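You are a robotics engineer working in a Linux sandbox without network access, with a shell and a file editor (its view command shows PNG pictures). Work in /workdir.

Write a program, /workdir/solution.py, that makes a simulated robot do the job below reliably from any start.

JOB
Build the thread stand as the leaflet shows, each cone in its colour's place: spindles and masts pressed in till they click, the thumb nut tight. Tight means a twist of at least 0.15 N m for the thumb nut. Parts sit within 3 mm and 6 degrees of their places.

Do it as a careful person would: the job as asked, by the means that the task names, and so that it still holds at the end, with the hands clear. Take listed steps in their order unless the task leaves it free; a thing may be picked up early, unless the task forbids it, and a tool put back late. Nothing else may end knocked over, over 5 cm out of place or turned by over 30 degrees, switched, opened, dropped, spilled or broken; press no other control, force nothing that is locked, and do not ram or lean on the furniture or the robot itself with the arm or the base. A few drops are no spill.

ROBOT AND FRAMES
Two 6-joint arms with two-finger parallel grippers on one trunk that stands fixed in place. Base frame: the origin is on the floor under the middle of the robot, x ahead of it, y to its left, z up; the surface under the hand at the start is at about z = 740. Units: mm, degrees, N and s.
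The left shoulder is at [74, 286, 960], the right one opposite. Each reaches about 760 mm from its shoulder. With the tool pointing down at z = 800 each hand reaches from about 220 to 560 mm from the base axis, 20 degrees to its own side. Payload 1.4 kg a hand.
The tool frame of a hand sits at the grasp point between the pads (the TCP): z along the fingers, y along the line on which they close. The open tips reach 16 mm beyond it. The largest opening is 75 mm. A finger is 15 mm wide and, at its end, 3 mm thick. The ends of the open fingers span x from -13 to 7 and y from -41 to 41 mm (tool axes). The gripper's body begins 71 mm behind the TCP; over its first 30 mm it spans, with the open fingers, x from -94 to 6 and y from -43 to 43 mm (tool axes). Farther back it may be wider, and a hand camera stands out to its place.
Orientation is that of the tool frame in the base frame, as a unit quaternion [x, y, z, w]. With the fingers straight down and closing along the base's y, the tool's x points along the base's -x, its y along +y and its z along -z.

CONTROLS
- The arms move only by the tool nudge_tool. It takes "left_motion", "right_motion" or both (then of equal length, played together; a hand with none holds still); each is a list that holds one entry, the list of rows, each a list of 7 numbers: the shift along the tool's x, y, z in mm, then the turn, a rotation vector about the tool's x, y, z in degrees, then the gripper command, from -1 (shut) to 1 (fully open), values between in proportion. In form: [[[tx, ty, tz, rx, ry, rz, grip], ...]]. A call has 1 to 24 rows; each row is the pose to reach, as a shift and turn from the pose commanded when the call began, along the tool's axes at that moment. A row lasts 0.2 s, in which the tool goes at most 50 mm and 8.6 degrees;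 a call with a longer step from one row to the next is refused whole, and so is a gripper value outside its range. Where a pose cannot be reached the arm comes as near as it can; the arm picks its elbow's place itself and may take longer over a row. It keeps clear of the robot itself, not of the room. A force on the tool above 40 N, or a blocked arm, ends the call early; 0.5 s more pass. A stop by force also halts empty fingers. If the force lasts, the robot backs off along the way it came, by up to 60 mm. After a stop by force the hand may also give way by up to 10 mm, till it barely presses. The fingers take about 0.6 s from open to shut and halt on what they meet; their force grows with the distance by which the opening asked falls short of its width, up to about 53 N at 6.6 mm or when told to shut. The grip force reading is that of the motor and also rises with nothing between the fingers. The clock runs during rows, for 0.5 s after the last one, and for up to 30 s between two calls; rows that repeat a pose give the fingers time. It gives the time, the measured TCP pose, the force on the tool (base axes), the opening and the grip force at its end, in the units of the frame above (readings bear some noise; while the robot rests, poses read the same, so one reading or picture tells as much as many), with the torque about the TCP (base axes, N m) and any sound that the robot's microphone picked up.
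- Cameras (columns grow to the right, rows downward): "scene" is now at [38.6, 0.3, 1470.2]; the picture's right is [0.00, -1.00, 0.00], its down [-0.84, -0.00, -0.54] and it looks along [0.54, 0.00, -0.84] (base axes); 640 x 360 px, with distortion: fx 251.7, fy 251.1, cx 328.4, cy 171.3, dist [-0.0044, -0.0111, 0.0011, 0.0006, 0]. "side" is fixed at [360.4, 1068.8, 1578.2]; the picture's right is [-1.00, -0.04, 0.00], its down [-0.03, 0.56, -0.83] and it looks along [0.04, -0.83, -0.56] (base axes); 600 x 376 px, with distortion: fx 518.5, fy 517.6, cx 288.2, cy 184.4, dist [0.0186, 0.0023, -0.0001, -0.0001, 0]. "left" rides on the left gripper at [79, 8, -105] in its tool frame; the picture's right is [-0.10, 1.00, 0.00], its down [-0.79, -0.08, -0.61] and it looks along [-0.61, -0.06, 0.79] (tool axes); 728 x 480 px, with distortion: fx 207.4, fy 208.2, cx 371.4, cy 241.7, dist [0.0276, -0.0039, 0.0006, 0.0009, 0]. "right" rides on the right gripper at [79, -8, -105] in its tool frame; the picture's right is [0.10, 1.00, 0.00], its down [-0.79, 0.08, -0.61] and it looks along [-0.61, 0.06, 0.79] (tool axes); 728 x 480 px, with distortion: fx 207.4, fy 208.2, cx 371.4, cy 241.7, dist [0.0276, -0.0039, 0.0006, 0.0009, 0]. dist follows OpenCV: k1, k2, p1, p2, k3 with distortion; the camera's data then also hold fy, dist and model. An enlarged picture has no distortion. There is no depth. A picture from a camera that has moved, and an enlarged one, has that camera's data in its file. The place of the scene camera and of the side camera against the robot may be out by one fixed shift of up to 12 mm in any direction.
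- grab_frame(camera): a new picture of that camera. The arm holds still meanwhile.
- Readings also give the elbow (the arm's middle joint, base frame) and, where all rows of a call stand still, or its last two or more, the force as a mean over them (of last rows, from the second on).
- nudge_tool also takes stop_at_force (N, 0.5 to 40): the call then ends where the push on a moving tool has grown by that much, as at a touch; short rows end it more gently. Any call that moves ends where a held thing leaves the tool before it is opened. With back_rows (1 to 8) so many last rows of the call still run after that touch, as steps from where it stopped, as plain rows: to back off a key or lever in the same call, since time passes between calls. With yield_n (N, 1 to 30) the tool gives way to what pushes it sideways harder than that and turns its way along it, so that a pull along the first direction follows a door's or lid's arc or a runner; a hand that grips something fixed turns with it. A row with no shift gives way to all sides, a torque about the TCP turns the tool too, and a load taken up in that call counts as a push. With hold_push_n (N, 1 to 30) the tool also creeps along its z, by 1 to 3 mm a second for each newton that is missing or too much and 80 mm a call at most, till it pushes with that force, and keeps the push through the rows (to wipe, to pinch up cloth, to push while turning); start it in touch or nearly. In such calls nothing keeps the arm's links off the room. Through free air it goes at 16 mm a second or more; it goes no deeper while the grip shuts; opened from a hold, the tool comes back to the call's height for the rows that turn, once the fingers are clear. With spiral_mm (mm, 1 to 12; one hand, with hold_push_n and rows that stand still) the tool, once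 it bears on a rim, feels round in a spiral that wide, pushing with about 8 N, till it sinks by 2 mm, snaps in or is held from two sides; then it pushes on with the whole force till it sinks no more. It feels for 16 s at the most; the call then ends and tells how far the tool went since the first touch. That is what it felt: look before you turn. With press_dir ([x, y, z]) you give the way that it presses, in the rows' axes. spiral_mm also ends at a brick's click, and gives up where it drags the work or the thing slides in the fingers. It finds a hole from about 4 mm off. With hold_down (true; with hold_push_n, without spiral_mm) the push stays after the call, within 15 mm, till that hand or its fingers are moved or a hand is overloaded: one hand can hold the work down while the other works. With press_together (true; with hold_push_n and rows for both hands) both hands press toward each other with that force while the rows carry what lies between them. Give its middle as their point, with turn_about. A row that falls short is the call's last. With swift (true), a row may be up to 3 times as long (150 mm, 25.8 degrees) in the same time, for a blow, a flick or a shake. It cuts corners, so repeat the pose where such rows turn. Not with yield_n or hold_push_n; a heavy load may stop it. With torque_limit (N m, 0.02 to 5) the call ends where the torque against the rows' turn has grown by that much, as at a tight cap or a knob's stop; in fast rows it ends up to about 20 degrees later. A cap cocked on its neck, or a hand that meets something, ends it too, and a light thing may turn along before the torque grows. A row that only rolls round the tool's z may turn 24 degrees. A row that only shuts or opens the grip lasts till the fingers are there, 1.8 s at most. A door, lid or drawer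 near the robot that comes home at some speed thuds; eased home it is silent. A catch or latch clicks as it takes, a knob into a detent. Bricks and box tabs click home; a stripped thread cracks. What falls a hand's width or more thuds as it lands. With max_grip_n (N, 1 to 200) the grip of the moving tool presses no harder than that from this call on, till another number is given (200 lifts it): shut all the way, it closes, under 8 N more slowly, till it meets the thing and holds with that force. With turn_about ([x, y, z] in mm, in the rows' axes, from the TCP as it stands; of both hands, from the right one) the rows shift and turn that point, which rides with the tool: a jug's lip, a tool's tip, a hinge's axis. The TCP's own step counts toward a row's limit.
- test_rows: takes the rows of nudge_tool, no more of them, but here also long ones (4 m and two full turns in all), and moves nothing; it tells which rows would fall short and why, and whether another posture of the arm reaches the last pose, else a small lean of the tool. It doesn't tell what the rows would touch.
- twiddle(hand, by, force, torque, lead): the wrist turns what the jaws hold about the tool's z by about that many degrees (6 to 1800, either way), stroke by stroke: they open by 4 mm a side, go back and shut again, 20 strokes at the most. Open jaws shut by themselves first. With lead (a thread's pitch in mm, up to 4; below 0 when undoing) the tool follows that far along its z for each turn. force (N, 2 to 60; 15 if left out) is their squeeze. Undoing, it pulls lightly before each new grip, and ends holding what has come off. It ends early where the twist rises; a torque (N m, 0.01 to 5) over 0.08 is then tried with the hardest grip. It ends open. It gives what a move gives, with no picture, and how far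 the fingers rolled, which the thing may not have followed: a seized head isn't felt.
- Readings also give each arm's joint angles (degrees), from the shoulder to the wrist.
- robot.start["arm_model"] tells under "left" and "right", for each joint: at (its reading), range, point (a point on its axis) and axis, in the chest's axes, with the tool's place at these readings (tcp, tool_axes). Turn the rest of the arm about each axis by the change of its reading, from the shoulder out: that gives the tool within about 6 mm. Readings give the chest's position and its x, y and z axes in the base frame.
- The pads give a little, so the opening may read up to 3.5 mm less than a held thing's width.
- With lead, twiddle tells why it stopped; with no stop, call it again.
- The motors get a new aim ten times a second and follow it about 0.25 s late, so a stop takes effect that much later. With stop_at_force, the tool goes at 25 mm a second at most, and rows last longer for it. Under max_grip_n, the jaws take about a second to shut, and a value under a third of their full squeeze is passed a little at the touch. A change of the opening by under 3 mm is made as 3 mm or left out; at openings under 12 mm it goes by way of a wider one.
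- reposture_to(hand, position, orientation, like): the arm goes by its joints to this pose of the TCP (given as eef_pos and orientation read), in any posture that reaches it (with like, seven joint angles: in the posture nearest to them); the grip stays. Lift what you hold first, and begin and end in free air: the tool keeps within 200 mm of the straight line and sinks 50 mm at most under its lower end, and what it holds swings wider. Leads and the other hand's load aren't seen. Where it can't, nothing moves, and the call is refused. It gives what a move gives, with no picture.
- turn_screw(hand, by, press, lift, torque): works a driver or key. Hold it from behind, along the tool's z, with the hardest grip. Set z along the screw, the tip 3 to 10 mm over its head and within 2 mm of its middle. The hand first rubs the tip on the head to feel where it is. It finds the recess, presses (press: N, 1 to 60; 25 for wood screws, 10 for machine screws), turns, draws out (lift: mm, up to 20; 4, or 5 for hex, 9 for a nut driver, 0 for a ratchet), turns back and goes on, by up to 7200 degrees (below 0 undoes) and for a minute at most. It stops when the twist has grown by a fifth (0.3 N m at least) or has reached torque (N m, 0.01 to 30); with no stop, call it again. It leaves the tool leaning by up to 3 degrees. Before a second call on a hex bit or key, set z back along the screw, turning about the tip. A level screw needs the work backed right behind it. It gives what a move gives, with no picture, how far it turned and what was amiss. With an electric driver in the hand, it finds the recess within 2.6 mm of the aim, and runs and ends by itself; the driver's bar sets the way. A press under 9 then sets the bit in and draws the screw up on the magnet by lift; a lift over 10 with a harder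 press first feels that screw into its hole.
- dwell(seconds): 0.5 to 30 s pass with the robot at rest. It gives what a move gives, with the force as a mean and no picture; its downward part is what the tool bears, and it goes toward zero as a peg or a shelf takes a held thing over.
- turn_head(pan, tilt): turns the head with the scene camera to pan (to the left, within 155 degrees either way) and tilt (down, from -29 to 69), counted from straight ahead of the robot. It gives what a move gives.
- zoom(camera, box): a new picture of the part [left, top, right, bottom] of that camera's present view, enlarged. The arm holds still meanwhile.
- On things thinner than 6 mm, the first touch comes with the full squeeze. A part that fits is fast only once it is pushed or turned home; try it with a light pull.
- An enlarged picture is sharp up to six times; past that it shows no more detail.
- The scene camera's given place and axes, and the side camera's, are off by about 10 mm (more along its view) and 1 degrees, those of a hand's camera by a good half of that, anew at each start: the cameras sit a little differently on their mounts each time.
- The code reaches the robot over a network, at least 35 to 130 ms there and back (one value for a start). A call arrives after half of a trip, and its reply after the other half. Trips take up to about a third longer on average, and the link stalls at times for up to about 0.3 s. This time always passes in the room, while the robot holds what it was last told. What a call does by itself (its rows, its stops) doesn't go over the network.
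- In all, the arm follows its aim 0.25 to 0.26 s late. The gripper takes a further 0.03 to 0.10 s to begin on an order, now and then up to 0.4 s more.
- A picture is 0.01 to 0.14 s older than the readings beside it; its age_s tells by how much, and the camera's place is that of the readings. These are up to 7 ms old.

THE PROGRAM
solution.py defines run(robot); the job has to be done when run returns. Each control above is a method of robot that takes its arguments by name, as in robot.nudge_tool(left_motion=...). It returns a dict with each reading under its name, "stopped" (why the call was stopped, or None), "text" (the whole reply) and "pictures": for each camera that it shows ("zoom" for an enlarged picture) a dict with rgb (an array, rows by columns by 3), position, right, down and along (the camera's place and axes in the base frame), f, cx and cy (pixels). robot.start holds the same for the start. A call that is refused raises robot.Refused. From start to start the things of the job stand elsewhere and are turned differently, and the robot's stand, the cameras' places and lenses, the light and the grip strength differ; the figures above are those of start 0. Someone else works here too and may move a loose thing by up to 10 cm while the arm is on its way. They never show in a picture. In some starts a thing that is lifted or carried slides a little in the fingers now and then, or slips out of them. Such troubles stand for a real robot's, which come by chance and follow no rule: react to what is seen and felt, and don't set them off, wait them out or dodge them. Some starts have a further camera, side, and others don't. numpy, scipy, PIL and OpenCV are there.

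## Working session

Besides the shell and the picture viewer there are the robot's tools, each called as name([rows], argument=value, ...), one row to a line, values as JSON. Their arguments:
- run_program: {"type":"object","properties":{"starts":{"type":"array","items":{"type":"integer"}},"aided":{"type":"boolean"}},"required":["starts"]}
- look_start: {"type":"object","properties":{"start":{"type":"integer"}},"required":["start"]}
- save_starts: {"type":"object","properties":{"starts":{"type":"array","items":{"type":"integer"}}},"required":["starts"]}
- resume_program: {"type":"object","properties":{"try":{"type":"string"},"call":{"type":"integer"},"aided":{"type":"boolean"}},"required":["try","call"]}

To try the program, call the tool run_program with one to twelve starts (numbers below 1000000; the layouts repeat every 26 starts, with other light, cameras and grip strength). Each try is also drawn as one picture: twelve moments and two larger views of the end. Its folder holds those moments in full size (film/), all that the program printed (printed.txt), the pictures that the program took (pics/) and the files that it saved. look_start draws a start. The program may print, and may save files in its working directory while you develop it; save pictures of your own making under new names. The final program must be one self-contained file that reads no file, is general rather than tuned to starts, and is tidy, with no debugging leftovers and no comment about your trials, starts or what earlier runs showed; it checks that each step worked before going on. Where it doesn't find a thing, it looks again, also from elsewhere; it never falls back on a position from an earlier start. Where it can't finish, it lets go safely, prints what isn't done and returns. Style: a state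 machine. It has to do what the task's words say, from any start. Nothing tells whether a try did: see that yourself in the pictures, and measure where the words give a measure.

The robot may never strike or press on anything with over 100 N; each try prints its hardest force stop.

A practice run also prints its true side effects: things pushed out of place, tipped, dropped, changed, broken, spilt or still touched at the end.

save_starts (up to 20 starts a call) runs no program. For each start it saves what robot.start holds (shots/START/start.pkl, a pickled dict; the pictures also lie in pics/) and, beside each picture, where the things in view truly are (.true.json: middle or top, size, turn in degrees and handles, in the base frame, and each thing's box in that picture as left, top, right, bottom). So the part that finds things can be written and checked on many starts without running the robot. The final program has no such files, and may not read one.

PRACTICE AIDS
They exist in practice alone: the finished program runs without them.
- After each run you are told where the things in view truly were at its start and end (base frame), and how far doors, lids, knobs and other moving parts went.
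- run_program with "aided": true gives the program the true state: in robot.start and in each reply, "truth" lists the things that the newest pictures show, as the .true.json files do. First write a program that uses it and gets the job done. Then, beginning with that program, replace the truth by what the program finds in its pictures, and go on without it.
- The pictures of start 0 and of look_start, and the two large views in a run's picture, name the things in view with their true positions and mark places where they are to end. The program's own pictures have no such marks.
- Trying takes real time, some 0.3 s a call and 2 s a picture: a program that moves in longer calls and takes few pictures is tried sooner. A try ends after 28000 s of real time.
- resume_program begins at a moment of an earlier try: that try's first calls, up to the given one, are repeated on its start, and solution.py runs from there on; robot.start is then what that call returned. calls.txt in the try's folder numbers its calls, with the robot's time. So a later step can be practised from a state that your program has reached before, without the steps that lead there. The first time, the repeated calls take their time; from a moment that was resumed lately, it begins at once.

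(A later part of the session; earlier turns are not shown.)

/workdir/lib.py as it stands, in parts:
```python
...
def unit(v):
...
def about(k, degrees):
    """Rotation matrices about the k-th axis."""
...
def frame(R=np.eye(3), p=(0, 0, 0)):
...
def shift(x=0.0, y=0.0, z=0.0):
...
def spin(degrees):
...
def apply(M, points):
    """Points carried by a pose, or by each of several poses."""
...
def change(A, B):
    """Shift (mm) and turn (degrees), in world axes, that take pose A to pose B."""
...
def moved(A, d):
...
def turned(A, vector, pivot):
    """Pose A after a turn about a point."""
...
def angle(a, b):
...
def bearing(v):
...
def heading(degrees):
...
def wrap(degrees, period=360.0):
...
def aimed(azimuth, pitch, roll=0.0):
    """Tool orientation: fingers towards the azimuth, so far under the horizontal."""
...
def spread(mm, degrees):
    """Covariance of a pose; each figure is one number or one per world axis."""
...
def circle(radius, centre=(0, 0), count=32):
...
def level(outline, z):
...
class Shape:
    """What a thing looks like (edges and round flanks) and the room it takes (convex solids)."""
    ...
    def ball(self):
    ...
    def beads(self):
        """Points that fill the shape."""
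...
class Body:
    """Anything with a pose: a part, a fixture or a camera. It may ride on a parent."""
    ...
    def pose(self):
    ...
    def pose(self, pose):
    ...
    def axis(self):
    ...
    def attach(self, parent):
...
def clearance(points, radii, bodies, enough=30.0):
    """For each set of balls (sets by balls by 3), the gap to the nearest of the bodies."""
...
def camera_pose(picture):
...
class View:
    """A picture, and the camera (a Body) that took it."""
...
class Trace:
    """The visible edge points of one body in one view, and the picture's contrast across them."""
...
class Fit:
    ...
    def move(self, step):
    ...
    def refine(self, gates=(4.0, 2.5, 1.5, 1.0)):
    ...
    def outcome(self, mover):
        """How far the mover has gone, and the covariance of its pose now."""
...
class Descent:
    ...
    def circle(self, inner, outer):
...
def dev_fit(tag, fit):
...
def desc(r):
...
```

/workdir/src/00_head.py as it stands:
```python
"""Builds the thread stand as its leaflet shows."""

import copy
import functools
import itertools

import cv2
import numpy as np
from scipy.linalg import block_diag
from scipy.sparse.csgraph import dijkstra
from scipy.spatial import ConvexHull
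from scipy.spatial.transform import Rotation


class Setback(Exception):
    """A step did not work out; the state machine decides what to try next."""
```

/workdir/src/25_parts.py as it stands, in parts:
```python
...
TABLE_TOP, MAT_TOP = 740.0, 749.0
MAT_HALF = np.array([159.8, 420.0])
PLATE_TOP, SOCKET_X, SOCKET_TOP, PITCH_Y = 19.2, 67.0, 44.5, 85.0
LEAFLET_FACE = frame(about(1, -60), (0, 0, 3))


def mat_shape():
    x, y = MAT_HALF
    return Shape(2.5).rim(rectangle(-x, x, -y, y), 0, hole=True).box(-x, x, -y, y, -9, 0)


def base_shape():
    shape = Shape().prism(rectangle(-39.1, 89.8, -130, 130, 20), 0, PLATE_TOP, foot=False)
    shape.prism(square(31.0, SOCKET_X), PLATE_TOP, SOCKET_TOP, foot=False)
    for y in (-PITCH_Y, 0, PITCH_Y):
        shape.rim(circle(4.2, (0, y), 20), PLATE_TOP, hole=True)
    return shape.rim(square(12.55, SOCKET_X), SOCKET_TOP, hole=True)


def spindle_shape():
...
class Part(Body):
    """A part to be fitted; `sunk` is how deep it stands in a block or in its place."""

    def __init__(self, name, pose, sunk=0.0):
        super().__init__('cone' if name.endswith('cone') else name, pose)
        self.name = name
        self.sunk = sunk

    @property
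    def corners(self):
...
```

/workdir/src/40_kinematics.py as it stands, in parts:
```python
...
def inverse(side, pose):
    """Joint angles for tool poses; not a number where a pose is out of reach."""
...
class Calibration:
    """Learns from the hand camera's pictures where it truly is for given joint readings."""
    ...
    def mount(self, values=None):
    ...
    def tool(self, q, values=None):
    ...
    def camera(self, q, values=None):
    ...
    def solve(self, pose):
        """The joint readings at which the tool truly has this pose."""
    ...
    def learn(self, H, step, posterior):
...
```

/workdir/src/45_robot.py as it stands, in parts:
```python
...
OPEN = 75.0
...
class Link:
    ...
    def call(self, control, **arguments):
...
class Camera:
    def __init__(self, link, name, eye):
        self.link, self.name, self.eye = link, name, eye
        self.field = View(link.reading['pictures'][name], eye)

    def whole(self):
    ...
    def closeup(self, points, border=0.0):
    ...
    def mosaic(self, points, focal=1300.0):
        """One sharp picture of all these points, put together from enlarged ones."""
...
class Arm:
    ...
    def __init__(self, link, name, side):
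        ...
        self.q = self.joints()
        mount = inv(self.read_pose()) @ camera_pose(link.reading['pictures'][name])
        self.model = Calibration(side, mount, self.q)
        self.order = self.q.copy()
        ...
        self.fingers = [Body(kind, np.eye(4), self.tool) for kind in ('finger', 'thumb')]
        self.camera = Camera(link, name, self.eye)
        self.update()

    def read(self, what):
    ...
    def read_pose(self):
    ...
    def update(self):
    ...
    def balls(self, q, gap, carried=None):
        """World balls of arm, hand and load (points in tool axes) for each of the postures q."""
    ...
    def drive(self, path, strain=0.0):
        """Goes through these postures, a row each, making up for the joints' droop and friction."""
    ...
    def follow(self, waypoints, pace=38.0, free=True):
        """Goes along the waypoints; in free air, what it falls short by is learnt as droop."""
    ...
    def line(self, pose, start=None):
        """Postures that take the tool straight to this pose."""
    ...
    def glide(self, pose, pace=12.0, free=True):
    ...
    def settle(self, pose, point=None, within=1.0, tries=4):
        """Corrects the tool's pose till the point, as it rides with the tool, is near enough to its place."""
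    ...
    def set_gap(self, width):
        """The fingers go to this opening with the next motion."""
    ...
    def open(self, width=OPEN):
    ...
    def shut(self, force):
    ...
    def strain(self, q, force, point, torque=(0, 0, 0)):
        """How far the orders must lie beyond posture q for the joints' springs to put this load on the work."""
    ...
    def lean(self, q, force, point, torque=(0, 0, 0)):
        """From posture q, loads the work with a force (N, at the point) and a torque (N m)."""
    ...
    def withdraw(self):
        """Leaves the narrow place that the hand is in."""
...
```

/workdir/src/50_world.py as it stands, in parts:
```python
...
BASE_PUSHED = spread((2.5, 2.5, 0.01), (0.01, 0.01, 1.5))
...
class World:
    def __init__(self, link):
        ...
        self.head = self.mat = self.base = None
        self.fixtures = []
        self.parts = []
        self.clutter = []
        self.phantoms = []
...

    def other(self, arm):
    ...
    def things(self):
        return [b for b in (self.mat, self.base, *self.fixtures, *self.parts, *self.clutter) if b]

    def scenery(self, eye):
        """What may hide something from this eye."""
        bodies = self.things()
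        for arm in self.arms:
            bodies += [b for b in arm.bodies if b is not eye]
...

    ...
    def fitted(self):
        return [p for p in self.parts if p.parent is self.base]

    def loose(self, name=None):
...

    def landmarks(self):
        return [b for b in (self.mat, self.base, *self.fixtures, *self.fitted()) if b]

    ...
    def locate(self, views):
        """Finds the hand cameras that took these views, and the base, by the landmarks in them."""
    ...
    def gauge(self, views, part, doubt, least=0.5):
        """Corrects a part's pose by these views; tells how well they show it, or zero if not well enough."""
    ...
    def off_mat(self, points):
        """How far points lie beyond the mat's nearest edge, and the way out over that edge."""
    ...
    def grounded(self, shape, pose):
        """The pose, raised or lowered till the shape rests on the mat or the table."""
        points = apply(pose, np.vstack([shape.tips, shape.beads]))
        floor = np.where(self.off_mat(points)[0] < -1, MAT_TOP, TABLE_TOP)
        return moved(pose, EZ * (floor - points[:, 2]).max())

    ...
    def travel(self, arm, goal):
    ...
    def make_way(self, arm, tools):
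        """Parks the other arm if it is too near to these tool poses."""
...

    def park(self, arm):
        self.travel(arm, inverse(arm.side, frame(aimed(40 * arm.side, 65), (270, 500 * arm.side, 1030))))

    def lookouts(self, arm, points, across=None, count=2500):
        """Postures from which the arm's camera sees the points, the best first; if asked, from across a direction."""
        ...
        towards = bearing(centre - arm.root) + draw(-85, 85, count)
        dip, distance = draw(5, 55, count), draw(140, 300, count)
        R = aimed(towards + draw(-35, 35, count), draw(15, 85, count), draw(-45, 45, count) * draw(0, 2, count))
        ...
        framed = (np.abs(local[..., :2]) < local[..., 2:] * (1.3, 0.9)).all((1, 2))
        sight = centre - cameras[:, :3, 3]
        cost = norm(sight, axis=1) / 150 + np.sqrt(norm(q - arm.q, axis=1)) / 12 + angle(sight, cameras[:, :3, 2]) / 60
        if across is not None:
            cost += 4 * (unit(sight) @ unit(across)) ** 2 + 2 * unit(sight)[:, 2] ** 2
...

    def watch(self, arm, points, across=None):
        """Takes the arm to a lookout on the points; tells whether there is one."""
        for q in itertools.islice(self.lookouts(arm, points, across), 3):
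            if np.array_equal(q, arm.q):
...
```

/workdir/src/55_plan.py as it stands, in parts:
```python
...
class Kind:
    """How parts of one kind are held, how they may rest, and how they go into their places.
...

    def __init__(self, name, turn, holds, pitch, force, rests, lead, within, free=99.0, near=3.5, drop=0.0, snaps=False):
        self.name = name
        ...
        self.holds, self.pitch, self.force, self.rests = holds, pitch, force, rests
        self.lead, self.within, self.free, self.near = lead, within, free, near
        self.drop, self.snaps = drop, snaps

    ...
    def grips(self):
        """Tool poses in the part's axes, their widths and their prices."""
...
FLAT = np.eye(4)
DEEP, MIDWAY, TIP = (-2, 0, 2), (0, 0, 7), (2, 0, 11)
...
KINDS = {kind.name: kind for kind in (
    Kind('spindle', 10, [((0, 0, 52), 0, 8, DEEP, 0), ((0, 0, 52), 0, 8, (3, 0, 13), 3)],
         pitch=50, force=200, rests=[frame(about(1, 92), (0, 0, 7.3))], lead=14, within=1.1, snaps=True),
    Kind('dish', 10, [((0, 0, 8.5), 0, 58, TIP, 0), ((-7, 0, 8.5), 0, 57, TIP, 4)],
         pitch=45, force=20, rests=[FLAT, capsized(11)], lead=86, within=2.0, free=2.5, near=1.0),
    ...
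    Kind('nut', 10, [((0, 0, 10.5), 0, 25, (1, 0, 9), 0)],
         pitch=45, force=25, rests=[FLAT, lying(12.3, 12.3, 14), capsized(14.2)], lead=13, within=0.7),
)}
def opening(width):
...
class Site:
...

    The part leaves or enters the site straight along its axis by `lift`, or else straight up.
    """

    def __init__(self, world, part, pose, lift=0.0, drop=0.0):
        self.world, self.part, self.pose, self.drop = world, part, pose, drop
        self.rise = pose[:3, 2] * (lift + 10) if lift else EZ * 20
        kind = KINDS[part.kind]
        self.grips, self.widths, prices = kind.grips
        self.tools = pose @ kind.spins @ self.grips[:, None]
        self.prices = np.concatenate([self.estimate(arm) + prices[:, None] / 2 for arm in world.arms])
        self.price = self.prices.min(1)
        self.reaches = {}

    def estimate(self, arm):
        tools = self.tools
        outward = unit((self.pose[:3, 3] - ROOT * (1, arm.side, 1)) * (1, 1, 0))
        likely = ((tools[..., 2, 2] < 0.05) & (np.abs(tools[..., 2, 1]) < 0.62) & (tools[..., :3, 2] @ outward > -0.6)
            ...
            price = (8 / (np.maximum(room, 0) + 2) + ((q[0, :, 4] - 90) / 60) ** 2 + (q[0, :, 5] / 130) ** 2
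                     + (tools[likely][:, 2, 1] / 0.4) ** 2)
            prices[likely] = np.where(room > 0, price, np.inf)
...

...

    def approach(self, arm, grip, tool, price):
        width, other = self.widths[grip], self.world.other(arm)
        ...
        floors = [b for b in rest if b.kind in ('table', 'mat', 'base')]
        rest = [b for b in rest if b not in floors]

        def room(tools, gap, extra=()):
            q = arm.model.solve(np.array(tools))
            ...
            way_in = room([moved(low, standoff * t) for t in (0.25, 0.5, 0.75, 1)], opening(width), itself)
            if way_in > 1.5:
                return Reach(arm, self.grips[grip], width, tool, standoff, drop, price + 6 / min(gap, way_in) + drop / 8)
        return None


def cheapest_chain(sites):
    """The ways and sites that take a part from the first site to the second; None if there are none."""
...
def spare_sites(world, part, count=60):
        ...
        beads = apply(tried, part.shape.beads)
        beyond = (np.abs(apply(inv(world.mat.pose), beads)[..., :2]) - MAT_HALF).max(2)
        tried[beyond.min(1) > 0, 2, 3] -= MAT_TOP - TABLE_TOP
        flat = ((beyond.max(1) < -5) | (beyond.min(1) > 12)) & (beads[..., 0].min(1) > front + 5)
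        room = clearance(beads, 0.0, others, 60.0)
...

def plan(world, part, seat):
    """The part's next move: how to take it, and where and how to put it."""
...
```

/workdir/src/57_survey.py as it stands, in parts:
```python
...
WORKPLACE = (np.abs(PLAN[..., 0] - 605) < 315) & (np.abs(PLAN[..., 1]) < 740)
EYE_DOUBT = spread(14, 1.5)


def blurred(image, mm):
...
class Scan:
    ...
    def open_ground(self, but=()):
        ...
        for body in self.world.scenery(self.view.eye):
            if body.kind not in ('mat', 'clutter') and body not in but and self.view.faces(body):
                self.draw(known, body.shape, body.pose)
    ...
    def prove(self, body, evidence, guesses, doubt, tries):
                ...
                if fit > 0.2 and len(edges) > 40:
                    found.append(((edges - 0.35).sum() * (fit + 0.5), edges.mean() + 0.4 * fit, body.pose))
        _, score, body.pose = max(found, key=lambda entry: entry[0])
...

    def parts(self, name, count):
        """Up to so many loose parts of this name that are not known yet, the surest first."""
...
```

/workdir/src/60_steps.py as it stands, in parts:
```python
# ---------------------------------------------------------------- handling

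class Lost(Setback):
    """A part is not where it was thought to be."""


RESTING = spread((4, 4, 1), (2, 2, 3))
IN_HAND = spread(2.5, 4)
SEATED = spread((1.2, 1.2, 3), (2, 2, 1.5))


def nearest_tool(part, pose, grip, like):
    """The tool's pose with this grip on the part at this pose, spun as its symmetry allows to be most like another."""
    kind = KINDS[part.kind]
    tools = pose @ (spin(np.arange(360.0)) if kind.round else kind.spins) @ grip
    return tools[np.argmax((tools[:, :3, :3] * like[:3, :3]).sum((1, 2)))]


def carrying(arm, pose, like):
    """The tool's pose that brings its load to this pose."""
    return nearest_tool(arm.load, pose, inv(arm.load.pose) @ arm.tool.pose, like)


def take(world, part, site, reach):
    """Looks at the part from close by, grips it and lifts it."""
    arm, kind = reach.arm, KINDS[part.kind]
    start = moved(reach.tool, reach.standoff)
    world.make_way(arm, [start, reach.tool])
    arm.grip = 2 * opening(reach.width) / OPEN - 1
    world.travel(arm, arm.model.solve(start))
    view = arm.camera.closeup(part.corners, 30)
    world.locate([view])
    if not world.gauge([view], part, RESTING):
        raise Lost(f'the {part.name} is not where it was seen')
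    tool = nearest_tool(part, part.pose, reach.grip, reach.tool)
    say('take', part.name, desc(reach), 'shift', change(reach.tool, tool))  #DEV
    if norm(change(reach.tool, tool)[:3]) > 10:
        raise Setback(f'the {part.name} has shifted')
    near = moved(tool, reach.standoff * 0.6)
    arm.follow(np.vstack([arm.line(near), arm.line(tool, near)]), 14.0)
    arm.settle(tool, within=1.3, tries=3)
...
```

```bash
cd /workdir && python3 - <<'E'
def sub(f,a,b,n=1):
    s=open(f).read();assert s.count(a)>=1,(f,a);open(f,'w').write(s.replace(a,b) if n==0 else s.replace(a,b,n))
f='src/25_parts.py'
sub(f,"LEAFLET_FACE = frame(about(1, -60), (0, 0, 3))\n","""LEAFLET_FACE = frame(about(1, -60), (0, 0, 3))

# The leaflet's steps: for each part, its name and its place in the base's axes.
ROW = (0, PITCH_Y, -PITCH_Y)
LEAFLET = [
    [('spindle', (0, y, 6)) for y in ROW],
    [('dish', (0, y, 20)) for y in ROW],
    [('holder', (0, y, 23.2)) for y in ROW],
    [(f'{colour} cone', (0, y, 23.2)) for colour, y in zip(('pink', 'navy', 'yellow'), ROW)],
    [('black mast', (SOCKET_X, 0, 23))],
    [('silver mast', (SOCKET_X, 0, 133))],
    [('guide', (SOCKET_X, 0, 245))],
    [('collar', (SOCKET_X, 0, 261))],
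    [('nut', (SOCKET_X, 0, 269))],
]
""")
sub(f,'''"""A part to be fitted; `sunk` is how deep it stands in a block or in its place."""

    def __init__(self, name, pose, sunk=0.0):''','''"""A part to be fitted, or its place; `sunk` is how far it must rise to come free."""

    def __init__(self, name, pose, sunk=0.0, parent=None):''')
sub(f,"name.endswith('cone') else name, pose)","name.endswith('cone') else name, pose, parent)")
sub(f,"        self.sunk = sunk\n","        self.sunk = sunk\n        self.seat = None\n")
f='src/50_world.py'
sub(f,"        self.fixtures = []\n","        self.fixtures = []\n        self.leaflet = None\n")
sub(f,"(self.mat, self.base, *self.fixtures, *self.parts, *self.clutter)","(self.mat, self.base, self.leaflet, *self.fixtures, *self.parts, *self.clutter)")
sub(f,"""        bodies = self.things()
        for arm""","""        bodies = [b for b in self.things() if b.kind != 'clutter']
        for arm""")
sub(f,"return [p for p in self.parts if p.parent is self.base]","return [p for p in self.parts if p.seat]")
sub(f,"""    def landmarks(self):""","""    def missing(self, name):
        return sum(n == name for step in LEAFLET for n, _ in step) - sum(p.name == name for p in self.parts)

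    def landmarks(self):""")
sub(f,'''"""The pose, raised or lowered till the shape rests on the mat or the table."""''','''"""The pose, raised or lowered till the shape rests on the table, the mat or the base's plate."""''')
sub(f,"""        return moved(pose, EZ * (floor""","""        if self.base and shape is not self.base.shape:
            x, y, _ = apply(inv(self.base.pose), points).T
            floor[(np.abs(x - 25) < 62) & (np.abs(y) < 127)] = self.base.at[2] + PLATE_TOP
        return moved(pose, EZ * (floor""")
sub(f,"def lookouts(self, arm, points, across=None, count=2500):","def lookouts(self, arm, points, across=None, dips=(5, 55), distances=(140, 300), count=2500):")
sub(f,"dip, distance = draw(5, 55, count), draw(140, 300, count)","dip, distance = draw(*dips, count), draw(*distances, count)")
sub(f,"""        sight = centre - cameras[:, :3, 3]
""","""        sight = centre - cameras[:, :3, 3]
        framed &= angle(sight, EZ) - 90 > dips[0] - 15
""")
sub(f,"def watch(self, arm, points, across=None):","def watch(self, arm, points, **wishes):")
sub(f,"self.lookouts(arm, points, across), 3)","self.lookouts(arm, points, **wishes), 3)")
sub(f,"""    def park(self, arm):
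        self.travel(arm, inverse(arm.side, frame(aimed(40 * arm.side, 65), (270, 500 * arm.side, 1030))))""","""    def park(self, arm):
        goal = inverse(arm.side, frame(aimed(40 * arm.side, 65), (270, 500 * arm.side, 1030)))
        if np.abs(goal - arm.q).max() > 4:
            self.travel(arm, goal)""")
f='src/57_survey.py'
s=open(f).read()
a=s.index("    def parts(self, name, count):")
s=s[:a]+'''    def parts(self, name, count, but=()):
        """Up to so many loose parts of this name that are not known yet, the surest first."""
        evidence, found = self.evidence(name, but), []
        size = np.sort(np.ptp(Part(name, FLAT).shape.tips, axis=0))[1] * 0.6 + 2
        phantoms = [p for p in self.world.phantoms if p.name == name and self.view.eye is self.world.head.eye]
        for spot in self.spots(evidence, min(size, 30), count + 7):
            if sum(score > 0.95 for score, _ in found) >= count:
                break
            part = Part(name, FLAT)
            guesses = self.guesses(evidence, part.shape, self.turns(part, spot), spot)
            score = self.prove(part, evidence, guesses, self.doubt, 26 if size < 25 else 6)
            score -= 0.3 * sum(norm(p.middle - part.middle) < 15 for p in phantoms)
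            say('spot', name, spot, round(max(g[0] for g in guesses), 2), round(score, 2), part.at, angle(part.axis, EZ).round())  #DEV
            part.score = score  #DEV
            twins = [entry for entry in found if norm(part.middle - entry[1].middle) < size]
            if score > max([0.65] + [twin[0] for twin in twins]):
                found = [entry for entry in found if entry not in twins] + [(score, part)]
        return [part for _, part in sorted(found, key=lambda entry: -entry[0])[:count]]

    def upright(self, kind, size, count, yaws):
        """Things of this kind that stand level, with their scores, the best first."""
        evidence, found = self.evidence(kind), []
        if kind != 'leaflet':
            evidence[self.on_mat > 12] = -1
        for spot in self.spots(evidence, size, count):
            body = Body(kind, FLAT)
            guesses = self.guesses(evidence, body.shape, about(2, yaws), spot)
            score = self.prove(body, evidence, guesses, lambda _: spread((3, 3, 0), (0, 0, 4)), 6)
            say('spot', kind, spot, round(max(g[0] for g in guesses), 2), round(score, 2), body.at, bearing(body.pose[:3, 0]).round())  #DEV
            if score:
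                found.append((score, body))
        return sorted(found, key=lambda entry: -entry[0])

    def find_stock(self):
        """Adds the missing spindles and masts that stand in blocks, and these blocks."""
        world, found = self.world, []
        for kind in dict.fromkeys(stand for name, (stand, _) in BLOCKS.items() if world.missing(name)):
            blocks = [block for _, block in self.upright(kind, 16, 9, np.arange(-45, 45, 15))]
            for block in blocks + [b for b in world.fixtures if b.kind == kind]:
                for name in [name for name, (stand, _) in BLOCKS.items() if stand == kind]:
                    stand = Body(kind, block.pose)
                    part = Part(name, shift(z=BLOCKS[name][1]), KINDS[name].lead, stand)
                    fit = Fit([(self.view, stand), (self.view, part)], {stand: spread((2, 2, 0), (0, 0, 3))},
                              lambda _: [stand, part]).search().refine()
                    part.attach(None)
                    found.append((min(fit.support(part)[0], fit.support(stand)[0] + 0.1), stand, part))
        for score, stand, part in sorted(found, key=lambda entry: -entry[0]):
            if score > 0.5 and world.missing(part.name) and all(norm(p.at - part.at) > 25 for p in world.parts):
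                say('stocked', part.name, round(score, 2), stand.at, bearing(stand.pose[:3, 0]).round())  #DEV
                world.fixtures = [b for b in world.fixtures if norm(b.at - stand.at) > 25] + [stand]
                world.parts.append(part)

    def find_parts(self, names):
        """Adds those of these parts that are missing and in view."""
        world = self.world
        for name in names:
            for but in ((), [world.base]):
                if world.missing(name):
                    world.parts += self.parts(name, world.missing(name), but)
        for collar in world.loose('collar'):
            self.seat_on_peg(collar)

    def seat_on_peg(self, collar):
        """The collar is kept on a peg, which it hides from above."""
        pegs = [b for b in self.world.fixtures if b.kind == 'peg']
        ray = collar.at - self.view.eye.at
        raised = moved(collar.pose, ray * (MAT_TOP + PEG_HEIGHT - collar.at[2]) / ray[2])
        if collar.axis[2] > 0.9 and (not pegs or norm(raised[:2, 3] - pegs[0].at[:2]) < 4):
            collar.pose = raised
            if not pegs:
                self.world.fixtures.append(Body('peg', shift(*raised[:2, 3], MAT_TOP)))

    def find_base(self):
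        world = self.world
        base = world.base or Body('base', FLAT)
        before = base.pose
        if not world.base or not world.gauge([self.view], base, BASE_PUSHED, 0.6):
            base.pose = shift(z=-1000)
            found = [body.pose for score, body in self.upright('base', 70, 3, np.arange(0, 360, 10)) if score > 0.7]
            base.pose = found[0] if found else before
            if not found:
                raise Setback('the base was not found')
        if norm(change(before, base.pose)) < 2:
            base.pose = before
        else:
            world.base, world.base_play = base, BASE_PUSHED

    def shows(self, part, least):
        """Whether the part is about where it is thought to be, or cannot be seen from here."""
        probe = len(Trace(self.view, part, self.world.scenery(self.view.eye)).uv)
        before = part.local
        support = self.world.gauge([self.view], part, spread((1.5, 1.5, 1.5), 1.5), least)
        if part.seat or norm(change(before, part.local)[:3]) < 3:
            part.local = before
        return probe < 20 or support > 0

    def review(self):
        """Forgets the parts that are no longer where they were."""
        world = self.world
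        uppermost = {tuple(p.seat.local[:2, 3]): p for p in sorted(world.fitted(), key=lambda p: p.seat.at[2] + p.shape.ball[0][2] * (p.kind != 'spindle'))}
        gone = [p for p in world.loose() if not self.shows(p, 0.5)]
        gone += [p for p in uppermost.values() if not KINDS[p.kind].snaps and not self.shows(p, 0.35)]
        say('gone', [p.name for p in gone])  #DEV
        world.parts = [p for p in world.parts if p not in gone]

    def clutter(self):
        """Low solids round whatever else shows edges on the workplace."""
        ground = cv2.erode(np.uint8(self.open_ground() & WORKPLACE), np.ones((5, 5)))
        mask = cv2.morphologyEx(ground * self.sharp, cv2.MORPH_CLOSE, np.ones((7, 7)))
        mask = cv2.morphologyEx(mask, cv2.MORPH_OPEN, np.ones((7, 7)))
        found = []
        for outline in cv2.findContours(mask, cv2.RETR_EXTERNAL, cv2.CHAIN_APPROX_SIMPLE)[0]:
            if cv2.contourArea(outline) * CELL ** 2 > 500:
                cells = cv2.approxPolyDP(cv2.convexHull(outline), 1.0, True)[:, 0]
                ring = PLAN[cells[:, 1], cells[:, 0], :2]
                solid = Shape().solid(np.vstack([level(ring, z) for z in (TABLE_TOP, TABLE_TOP + CLUTTER_HEIGHT)]))
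                found.append(Body('clutter', FLAT, shape=solid))
        return found
'''
s=s.replace("EYE_DOUBT = spread(14, 1.5)\n","EYE_DOUBT = spread(14, 1.5)\nPEG_HEIGHT, CLUTTER_HEIGHT = 8.0, 25.0\n")
s=s.replace("if body.kind not in ('mat', 'clutter') and","if body.kind != 'mat' and")
s=s.replace("""found.append(((edges - 0.35).sum() * (fit + 0.5), edges.mean() + 0.4 * fit, body.pose))""","""worth = (edges - 0.35).sum() * (fit + 0.5) * (0.8 if body.axis[2] < -0.5 else 1)
                    found.append((worth, edges.mean() + 0.4 * fit, body.pose))""")
open(f,'w').write(s)
open('src/58_search.py','w').write('''# ---------------------------------------------------------------- looking round

OVERVIEW = np.array([(250, -680, 740), (250, 720, 740), (900, 680, 740), (900, -560, 740), (980, 0, 1020)])
SEARCH_ORDER = ('navy cone', 'pink cone', 'yellow cone', 'holder', 'dish', 'guide', 'collar', 'nut',
                'black mast', 'silver mast', 'spindle')
CALIBRATION_POSES = (((420, 200, 990), -10, 70, 0), ((520, 120, 1010), -40, 55, 30), ((480, 330, 980), -30, 65, -50))


def aim_head(world, pan):
    """Turns the head to the table and finds the mat, from which everything else is measured."""
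    link = world.link
    link.call('turn_head', pan=pan, tilt=55)
    picture = link.call('grab_frame', camera='scene')['pictures']['scene']
    world.head = Camera(link, 'scene', Body('lens', camera_pose(picture)), picture)
    view = world.head.mosaic(OVERVIEW)
    world.mat = find_mat(view)
    return view


def survey(world, view):
    """Brings the world up to date with a view of the whole table."""
    scan = Scan(world, view)
    scan.find_base()
    if not world.leaflet:
        world.leaflet = next((body for _, body in scan.upright('leaflet', 120, 2, np.arange(-40, 41, 4))), None)
    scan.review()
    scan.find_stock()
    scan.find_parts(SEARCH_ORDER)
    world.clutter = scan.clutter()
    dev_survey(world, view)  #DEV


def undisturbed(world):
    """Whether a glance with the head shows the base and the loose parts where they were."""
    bodies = [world.base, *world.loose()]
    view = world.head.closeup(np.vstack([apply(b.pose, b.shape.tips) for b in bodies]), 10)
    found = [Trace(view, body, world.scenery(view.eye), 2.0).support(2.0) for body in bodies]
    say('glance', ' '.join(f'{b.kind[:3]}{e.mean():.2f}/{len(e)}' for b, e in zip(bodies, found) if len(e) and e.mean() < 0.6))  #DEV
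    return all(len(edges) < 30 or edges.mean() > 0.33 for edges in found)


def search(world, name):
    """Looks for a part with the hand cameras, from one side after another."""
    spots = [p.middle for p in world.phantoms if p.name == name][-1:]
    spots += list(apply(world.mat.pose, [(x, y, 0) for x in (130, -80) for y in (-130, 130, -380, 380)]))
    for spot in spots:
        for arm in sorted(world.arms, key=lambda arm: norm(arm.root - spot)):
            world.park(world.other(arm))
            if world.watch(arm, spot + level(circle(30, count=8), 25), dips=(42, 70), distances=(200, 320)):
                view = arm.camera.mosaic(spot + level(circle(190, count=12), 0), 400.0)
                world.locate([view])
                with contextlib.suppress(Setback):
                    Scan(world, view).find_parts([name])
                break
        if world.loose(name):
            return True
    return False


def calibrate(world, arm):
    """Learns where the arm's camera is: on the hand by the fingers, in the room by the things on the mat."""
    lens, glimpses, located = Body('lens', np.eye(4)), [], 0
    arm.set_gap(OPEN)
    world.park(world.other(arm))
    for place, azimuth, pitch, roll in CALIBRATION_POSES:
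        place = np.multiply(place, (1, arm.side, 1)) + EY * world.base.at[1]
        world.travel(arm, arm.model.solve(frame(aimed(azimuth * arm.side, pitch, roll * arm.side), place)))
        world.base_play = BASE_PUSHED
        located += world.locate([arm.camera.whole()])
        tips = apply(arm.tool.pose, [(x, y, z) for y in (-42, 42) for x, z in ((6, 16), (-30, -15), (6, -30))])
        glimpses.append(arm.camera.closeup(tips, 12))
        glimpses[-1].eye = lens
    lens.pose = arm.model.mount()
    H = np.eye(len(arm.model.values))[Calibration.MOUNT]
    fingers = [Body(f.kind, f.local) for f in arm.fingers]
    fit = Fit(list(itertools.product(glimpses, fingers)), {lens: arm.model.doubt(H)}).search().refine()
    dev_fit('fingers', fit)  #DEV
    if located < 2 or fit.support()[0] < 0.6:
        raise Setback(f'the {arm.name} camera cannot find its place')
    arm.model.learn(H, *fit.outcome(lens))
    arm.update()
''')
f='src/45_robot.py'
sub(f,"""    def __init__(self, link, name, eye):
        self.link, self.name, self.eye = link, name, eye
        self.field = View(link.reading['pictures'][name], eye)""","""    def __init__(self, link, name, eye, picture):
        self.link, self.name, self.eye = link, name, eye
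        self.field = View(picture, eye)""")
sub(f,"""        mount = inv(self.read_pose()) @ camera_pose(link.reading['pictures'][name])
        self.model = Calibration(side, mount, self.q)""","""        picture = link.reading['pictures'][name]
        self.model = Calibration(side, inv(self.read_pose()) @ camera_pose(picture), self.q)""")
sub(f,"Camera(link, name, self.eye)","Camera(link, name, self.eye, picture)")
sub('src/00_head.py',"import copy\n","import contextlib\nimport copy\n")
E
```

```text
(no output)
```

```bash
cd /workdir && python3 - <<'E'
def sub(f,a,b,n=1):
    s=open(f).read();assert s.count(a)>=1,(f,a);open(f,'w').write(s.replace(a,b) if n==0 else s.replace(a,b,n))
f='src/57_survey.py'
sub(f,"""        uppermost = {tuple(p.seat.local[:2, 3]): p for p in sorted(world.fitted(), key=lambda p: p.seat.at[2] + p.shape.ball[0][2] * (p.kind != 'spindle'))}
""","""        uppermost = {tuple(p.seat.local[:2, 3]): p for p in sorted(world.fitted(), key=lambda p: p.seat.step)}
""")
sub(f,"""            for but in ((), [world.base]):
                if world.missing(name):
                    world.parts += self.parts(name, world.missing(name), but)
""","""            if world.missing(name):
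                world.parts += self.parts(name, world.missing(name))
            if world.missing(name) and PAINT[name] != PAINT['base']:
                world.parts += self.parts(name, world.missing(name), but=[world.base])
""")
open('src/25_parts.py','a').write('''

class Seat(Part):
    """The place of a part in the stand, and the leaflet's step that fills it."""

    def __init__(self, step, name, place, base):
        super().__init__(name, shift(*place), parent=base)
        self.step = step
''')
sub('src/25_parts.py','"""A part to be fitted, or its place; `sunk`','"""A part to be fitted; `sunk`')
f='src/55_plan.py'
s=open(f).read()
s=s.replace("""    Kind('spindle', 10,""","""    Kind('base', 360, [((SOCKET_X, 0, 36), 0, 31, MIDWAY, 0)], pitch=50, force=200, rests=[FLAT], lead=0, within=2.0),
    Kind('spindle', 10,""")
s=s.replace("""    The part leaves or enters the site straight along its axis by `lift`, or else straight up.
""","""    The part leaves or enters the site straight from above. A part in a hand keeps its present grip.
""")
s=s.replace("""        self.rise = pose[:3, 2] * (lift + 10) if lift else EZ * 20
        kind = KINDS[part.kind]
        self.grips, self.widths, prices = kind.grips
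""","""        self.rise = EZ * (max(lift, 10) + 10)
        kind = KINDS[part.kind]
        self.grips, self.widths, prices = kind.grips
        holder = next((arm for arm in world.arms if arm.load is part), None)
        if holder:
            self.grips, self.widths, prices = (inv(part.pose) @ holder.tool.pose)[None], [holder.gap + 1], np.zeros(1)
""")
s=s.replace("""        self.prices = np.concatenate([self.estimate(arm) + prices[:, None] / 2 for arm in world.arms])
""","""        self.prices = np.concatenate([self.estimate(arm) + (prices[:, None] / 2 if holder in (None, arm) else np.inf)
                                      for arm in world.arms])
""")
s=s.replace("unit((self.pose[:3, 3] - ROOT * (1, arm.side, 1)) * (1, 1, 0))","unit((self.pose[:3, 3] - arm.root) * (1, 1, 0))")
s=s.replace("""                     + (tools[likely][:, 2, 1] / 0.4) ** 2)""","""                     + (tools[likely][:, 2, 1] / 0.4) ** 2 + (np.maximum(36 - q[1, :, 2], 0) / 8) ** 2)""")
s=s.replace("""    def approach(self, arm, grip, tool, price):""","""    def best(self):
        \"\"\"The cheapest way that has a free approach, or None.\"\"\"
        while np.isfinite(self.price.min()) and self.price.argmin() not in self.reaches:
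            self.check(self.price.argmin())
        return self.reaches.get(self.price.argmin())

    def approach(self, arm, grip, tool, price):""")
s=s.replace("""        rest = [b for b in rest if b not in floors]

""","""        rest = [b for b in rest if b not in floors and b.kind != 'clutter']

""")
s=s.replace("""            if way_in > 1.5:
                return Reach(arm, self.grips[grip], width, tool, standoff, drop, price + 6 / min(gap, way_in) + drop / 8)
""","""            if way_in > 1.5:
                hand = arm.balls(arm.model.solve(np.array([low, moved(low, standoff / 2)])), opening(width))
                brush = max(4 - clearance(*hand, self.world.clutter).min(), 0)
                price += 6 / min(gap, way_in) + drop / 8 + brush / 2
                return Reach(arm, self.grips[grip], width, tool, standoff, drop, price)
""")
s=s.replace("""        flat = ((beyond.max(1) < -5) | (beyond.min(1) > 12)) & (beads[..., 0].min(1) > front + 5)""","""        beside = (beyond.min(1) > 12) & (beyond.max(1) < 130) & (beads[..., 0].min(1) > front + 5)
        flat = (beyond.max(1) < -5) | beside""")
s=s.replace("""        beyond = (np.abs(apply(inv(world.mat.pose), beads)[..., :2]) - MAT_HALF).max(2)
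""","""        beyond = world.off_mat(beads)[0]
""")
a=s.index("def plan(world, part, seat):")
s=s[:a]+'''def seat_site(world, part, seat):
    kind = KINDS[part.kind]
    return Site(world, part, seat.pose, kind.lead, kind.drop)


class Move:
    """A part's next move: how it is taken, and where and how it is put. Without a seat it is only put down."""

    def __init__(self, part, chain, seat):
        self.part = part
        (self.source, self.taking), (self.target, self.putting) = chain[:2]
        self.seat = seat if len(chain) == 2 else None
        self.price = sum(reach.price + 4 for _, reach in chain)


def plan(world, parts, seats):
    """The cheapest move that brings one of the parts to its seat, or nearer to it; None if there is none."""
    pairs = [(part, seat) for part in parts for seat in seats if part.name == seat.name]
    ends = {(part, seat): [Site(world, part, part.pose, part.sunk), seat_site(world, part, seat)] for part, seat in pairs}
    moves = []
    for spare in (False, True):
        for (part, seat), sites in ends.items():
            chain = cheapest_chain(sites + (spare_sites(world, part) if spare and sites[0].best() else []))
            if chain:
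                moves.append(Move(part, chain, seat))
        if any(move.price < 21 for move in moves):
            break
    return min(moves, key=lambda move: move.price, default=None)


def plan_clearing(world, parts):
    """A move that takes away a loose neighbour which keeps the hands from one of these parts, or None."""
    for part in parts:
        for neighbour in sorted(world.loose(), key=lambda p: norm(p.middle - part.middle))[1:4]:
            without = copy.copy(world)
            without.parts = [p for p in world.parts if p is not neighbour]
            if not Site(without, part, part.pose, part.sunk).best():
                continue
            source = Site(world, neighbour, neighbour.pose, neighbour.sunk)
            for site in spare_sites(world, neighbour):
                chain = norm(site.pose[:3, 3] - part.middle) > 150 and cheapest_chain([source, site])
                if chain:
                    return Move(neighbour, chain, None)
    return None
'''
open(f,'w').write(s)

open('src/60_steps.py','w').write('''# ---------------------------------------------------------------- handling

class Lost(Setback):
    """A part is not where it was thought to be."""

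    def __init__(self, part):
        super().__init__(f'the {part.name} is not where it was last seen')
        self.part = part


RESTING = (spread((4, 4, 2.5), (3, 3, 4)), spread((9, 9, 4), (7, 7, 10)))
IN_HAND = (spread(2.5, 4), spread(6, 10))
SEATED = (spread((1.2, 1.2, 3), (2, 2, 1.5)), spread((2, 2, 12), (4, 4, 5)))


def nearest_tool(part, pose, grip, like):
    """The tool's pose with this grip on the part at this pose, spun as its symmetry allows to be most like another."""
    kind = KINDS[part.kind]
    tools = pose @ (spin(np.arange(360.0)) if kind.round else kind.spins) @ grip
    return tools[np.argmax((tools[:, :3, :3] * like[:3, :3]).sum((1, 2)))]


def measure(world, views, part, doubts):
    """Corrects a part's pose by the views, searching wider where they do not show it clearly; tells whether they do."""
    before, found = part.local, []
    for doubt in doubts:
        part.local = before
        found.append((world.gauge(views, part, doubt) - 0.08 * len(found), part.local))
        if found[-1][0] > 0.68:
            break
    support, part.local = max(found, key=lambda entry: entry[0])
    return support > 0


def sight(world, part, arms, points, doubts):
    """Pictures of the points by these arms correct the cameras' poses and the part's."""
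    views = [arm.camera.closeup(points, 25) for arm in arms]
    if not world.locate(views):
        world.locate([arm.camera.whole() for arm in arms])
    return measure(world, views, part, doubts)


def come_near(world, reach):
    """Takes the open hand to where its approach begins."""
    arm, start = reach.arm, moved(reach.tool, reach.standoff)
    world.make_way(arm, [start, reach.tool])
    arm.set_gap(opening(reach.width))
    world.travel(arm, arm.model.solve(start))


def close_on(body, reach):
    """Brings the open hand round a body that has just been sighted, and grips it."""
    arm = reach.arm
    tool = nearest_tool(body, body.pose, reach.grip, reach.tool)
    off = change(reach.tool, tool)
    say('grip', body.kind, desc(reach), 'shift', off)  #DEV
    if norm(off[:3]) > 10 or norm(off[3:]) > 10:
        raise Setback(f'the {body.kind} lies otherwise than planned for')
    arm.way_out = moved(tool, reach.standoff)
    near = moved(tool, reach.standoff * 0.6)
    arm.follow(np.vstack([arm.line(near), arm.line(tool, near)]), 14.0)
    arm.settle(tool, within=1.3, tries=3)
    arm.shut(KINDS[body.kind].force)
    say('gap', arm.gap, 'miss', change(tool, arm.tool.pose))  #DEV
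    if not -5 < arm.gap - reach.width < 4.5:
        arm.open(opening(reach.width))
        raise Setback(f'the grip on the {body.kind} missed')
    return tool


def take(world, move):
    """Looks at the part from close by, grips it and lifts it."""
    part, arm = move.part, move.taking.arm
    come_near(world, move.taking)
    if not sight(world, part, [arm], part.corners, RESTING):
        raise Lost(part)
    tool = close_on(part, move.taking)
    part.pose = moved(part.pose, -arm.tool.pose[:3, 1] * apply(inv(arm.tool.pose), tool[:3, 3])[1])
    part.attach(arm.eye)
    part.sunk, arm.load, arm.way_out = 0.0, part, moved(arm.tool.pose, move.source.rise)
    arm.withdraw()


def let_go(reach, pose, parent=None):
    arm, part = reach.arm, reach.arm.load
    arm.load, arm.way_out = None, moved(arm.tool.pose, reach.standoff)
    part.attach(parent)
    part.pose = pose
    arm.open(opening(reach.width))
    arm.withdraw()


class Descent:
    """The way of a held part straight down to its place (a Body)."""

    def __init__(self, world, place, reach):
        self.world, self.place, self.reach = world, place, reach
        self.arm, self.part = reach.arm, reach.arm.load
        self.kind = KINDS[self.part.kind]

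    @property
    def height(self):
        return self.part.at[2] - self.place.at[2]

    def tool_at(self, height):
        grip = inv(self.part.pose) @ self.arm.tool.pose
        return nearest_tool(self.part, moved(self.place.pose, EZ * height), grip, self.reach.tool)

    def hover(self, height):
        """Carries the part to this height over its place."""
        self.world.make_way(self.arm, [self.tool_at(height), self.tool_at(self.reach.drop)])
        self.world.travel(self.arm, self.arm.model.solve(self.tool_at(height)))

    def line_up(self):
        """Lines the part up by sight, just over the hole or the pin that it goes on."""
        world, arm, kind, part = self.world, self.arm, self.kind, self.part
        self.hover(kind.lead + 10)
        entry = apply(self.place.pose, [(0, 0, kind.lead + z) for z in (1, 3, 5)])
        eyes = [arm]
        if kind.within < 1.8 and world.watch(world.other(arm), entry, across=(entry[0] - arm.eye.at) * (1, 1, 0)):
            eyes.append(world.other(arm))
        for _ in range(3):
            if not sight(world, part, eyes, np.vstack([entry, part.corners]), IN_HAND):
                raise Setback(f'the {part.name} cannot be made out in the hand')
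            off = change(arm.tool.pose, self.tool_at(kind.lead + 2.5))
            arm.way_out = self.tool_at(kind.lead + 10)
            arm.settle(self.tool_at(kind.lead + 2.5), part.at, kind.within * 0.7, 5)
            say('aligned', off, change(self.place.pose, part.pose))  #DEV
            if norm(off[:2]) < 6 and norm(off[3:]) < 4:
                break

    def push(self, heights, force, offsets=None, twists=None):
        """A row for each height, with a straight downward force and, if given, sideways offsets and twists."""
        arm, count = self.arm, len(heights)
        offsets = np.zeros((count, 3)) if offsets is None else offsets
        twists = np.zeros(count) if twists is None else twists
        tool, pivot = self.tool_at(0), self.place.at
        poses = [moved(turned(tool, EZ * t, pivot), EZ * h + d) for h, d, t in zip(heights, offsets, twists)]
        arm.drive(arm.model.solve(np.array(poses)), arm.strain(arm.q, offsets * 0.08 - EZ * force, self.part.at))
        say('push', force, round(heights[-1], 1), norm(offsets, axis=1).max().round(1), change(self.place.pose, self.part.pose), arm.read('ft_force'))  #DEV

    def circle(self, inner, outer):
        t = np.linspace(0, 1, 23)
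        radius = inner + (outer - inner) * t
        twists = 0 * t if self.kind.round else radius * np.sin(t * 2 * np.pi)
        self.push(np.full(len(t), self.height), 1.5, heading(t * 1080) * radius[:, None], twists)

    def feel(self, level, near):
        """Works the part down to this height with a light push, circling ever wider where it sticks too high."""
        radii, start = [0, 2, 3.5, 5], self.height
        stuck = 0
        while self.height > level + 0.4 and stuck < len(radii):
            before = self.height
            if stuck:
                self.circle(*radii[stuck - 1:stuck + 1])
            else:
                step = min(np.clip(start - before, 3, 22), max(before - level - 3, 0.5))
                self.push(np.linspace(before, before - step, int(step / 5) + 3), 0.9)
            stuck = 0 if before - self.height > 2 else stuck + 1
            if stuck and self.height < level + near:
                break
        return self.height < level + near

    def press(self, snapped):
        """Pushes harder and harder till the part snaps in."""
        arm, posture, point = self.arm, self.arm.q, self.part.at
        self.world.base_play = BASE_PUSHED
        with contextlib.suppress(Setback):
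            for force in (8, 13, 18, 23, 28, 33):
                if not snapped():
                    arm.lean(posture, -EZ * force, point)
                    say('press', force, arm.read('ft_force'), change(self.place.pose, self.part.pose))  #DEV
        arm.lean(posture, -EZ * 0.5, point)
        return snapped()

    def insert(self):
        """Lines the part up and lowers it home; the hand still holds it afterwards."""
        arm, kind, heard = self.arm, self.kind, len(self.arm.link.heard)

        def snapped():
            return any('snap' in sound or 'click' in sound for sound in arm.link.heard[heard:])

        self.line_up()
        arm.glide(self.tool_at(kind.lead - 2.5), 3.0, free=False)
        if kind.free < kind.lead - 5:
            arm.glide(self.tool_at(max(kind.free, self.reach.drop)), 10.0, free=False)
        say('glided', change(self.place.pose, self.part.pose))  #DEV
        home = self.feel(max(self.reach.drop, kind.level), kind.near) and (not kind.snaps or self.press(snapped))
        arm.relax()
        if not home:
            self.world.base_play = BASE_PUSHED
            raise Setback(f'the {self.part.name} does not go into its place')

    def put_down(self):
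        """Sets the part down gently."""
        self.hover(20)
        if not sight(self.world, self.part, [self.arm], self.part.corners, IN_HAND):
            raise Setback(f'the {self.part.name} cannot be made out in the hand')
        self.arm.way_out = self.tool_at(20)
        self.arm.settle(self.tool_at(4), self.part.at, 2.0, 2)
        self.push(np.linspace(3, -1.5, 5), 0.8)
        self.arm.relax()

    def release(self, parent=None):
        """Lets the part go; it is taken to rest in its place, spun as it was held."""
        spun = bearing((inv(self.place.pose) @ self.part.pose)[:3, 0])
        spun -= 0 if self.kind.round else wrap(spun, 360 / len(self.kind.spins))
        let_go(self.reach, self.place.pose @ spin(spun), parent)
''')
sub('src/55_plan.py',"within, free=99.0, near=3.5, drop=0.0, snaps=False):","within,\n                 free=99.0, level=0.0, near=3.5, drop=0.0, snaps=False):")
sub('src/55_plan.py',"self.lead, self.within, self.free, self.near = lead, within, free, near","self.lead, self.within, self.free, self.level, self.near = lead, within, free, level, near")
sub('src/55_plan.py',"snaps=True","level=2, snaps=True",0)
sub('src/55_plan.py',"lead=13, within=0.7),","lead=13, within=0.7, level=6, near=2),")
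E
```

```text
(no output)
```

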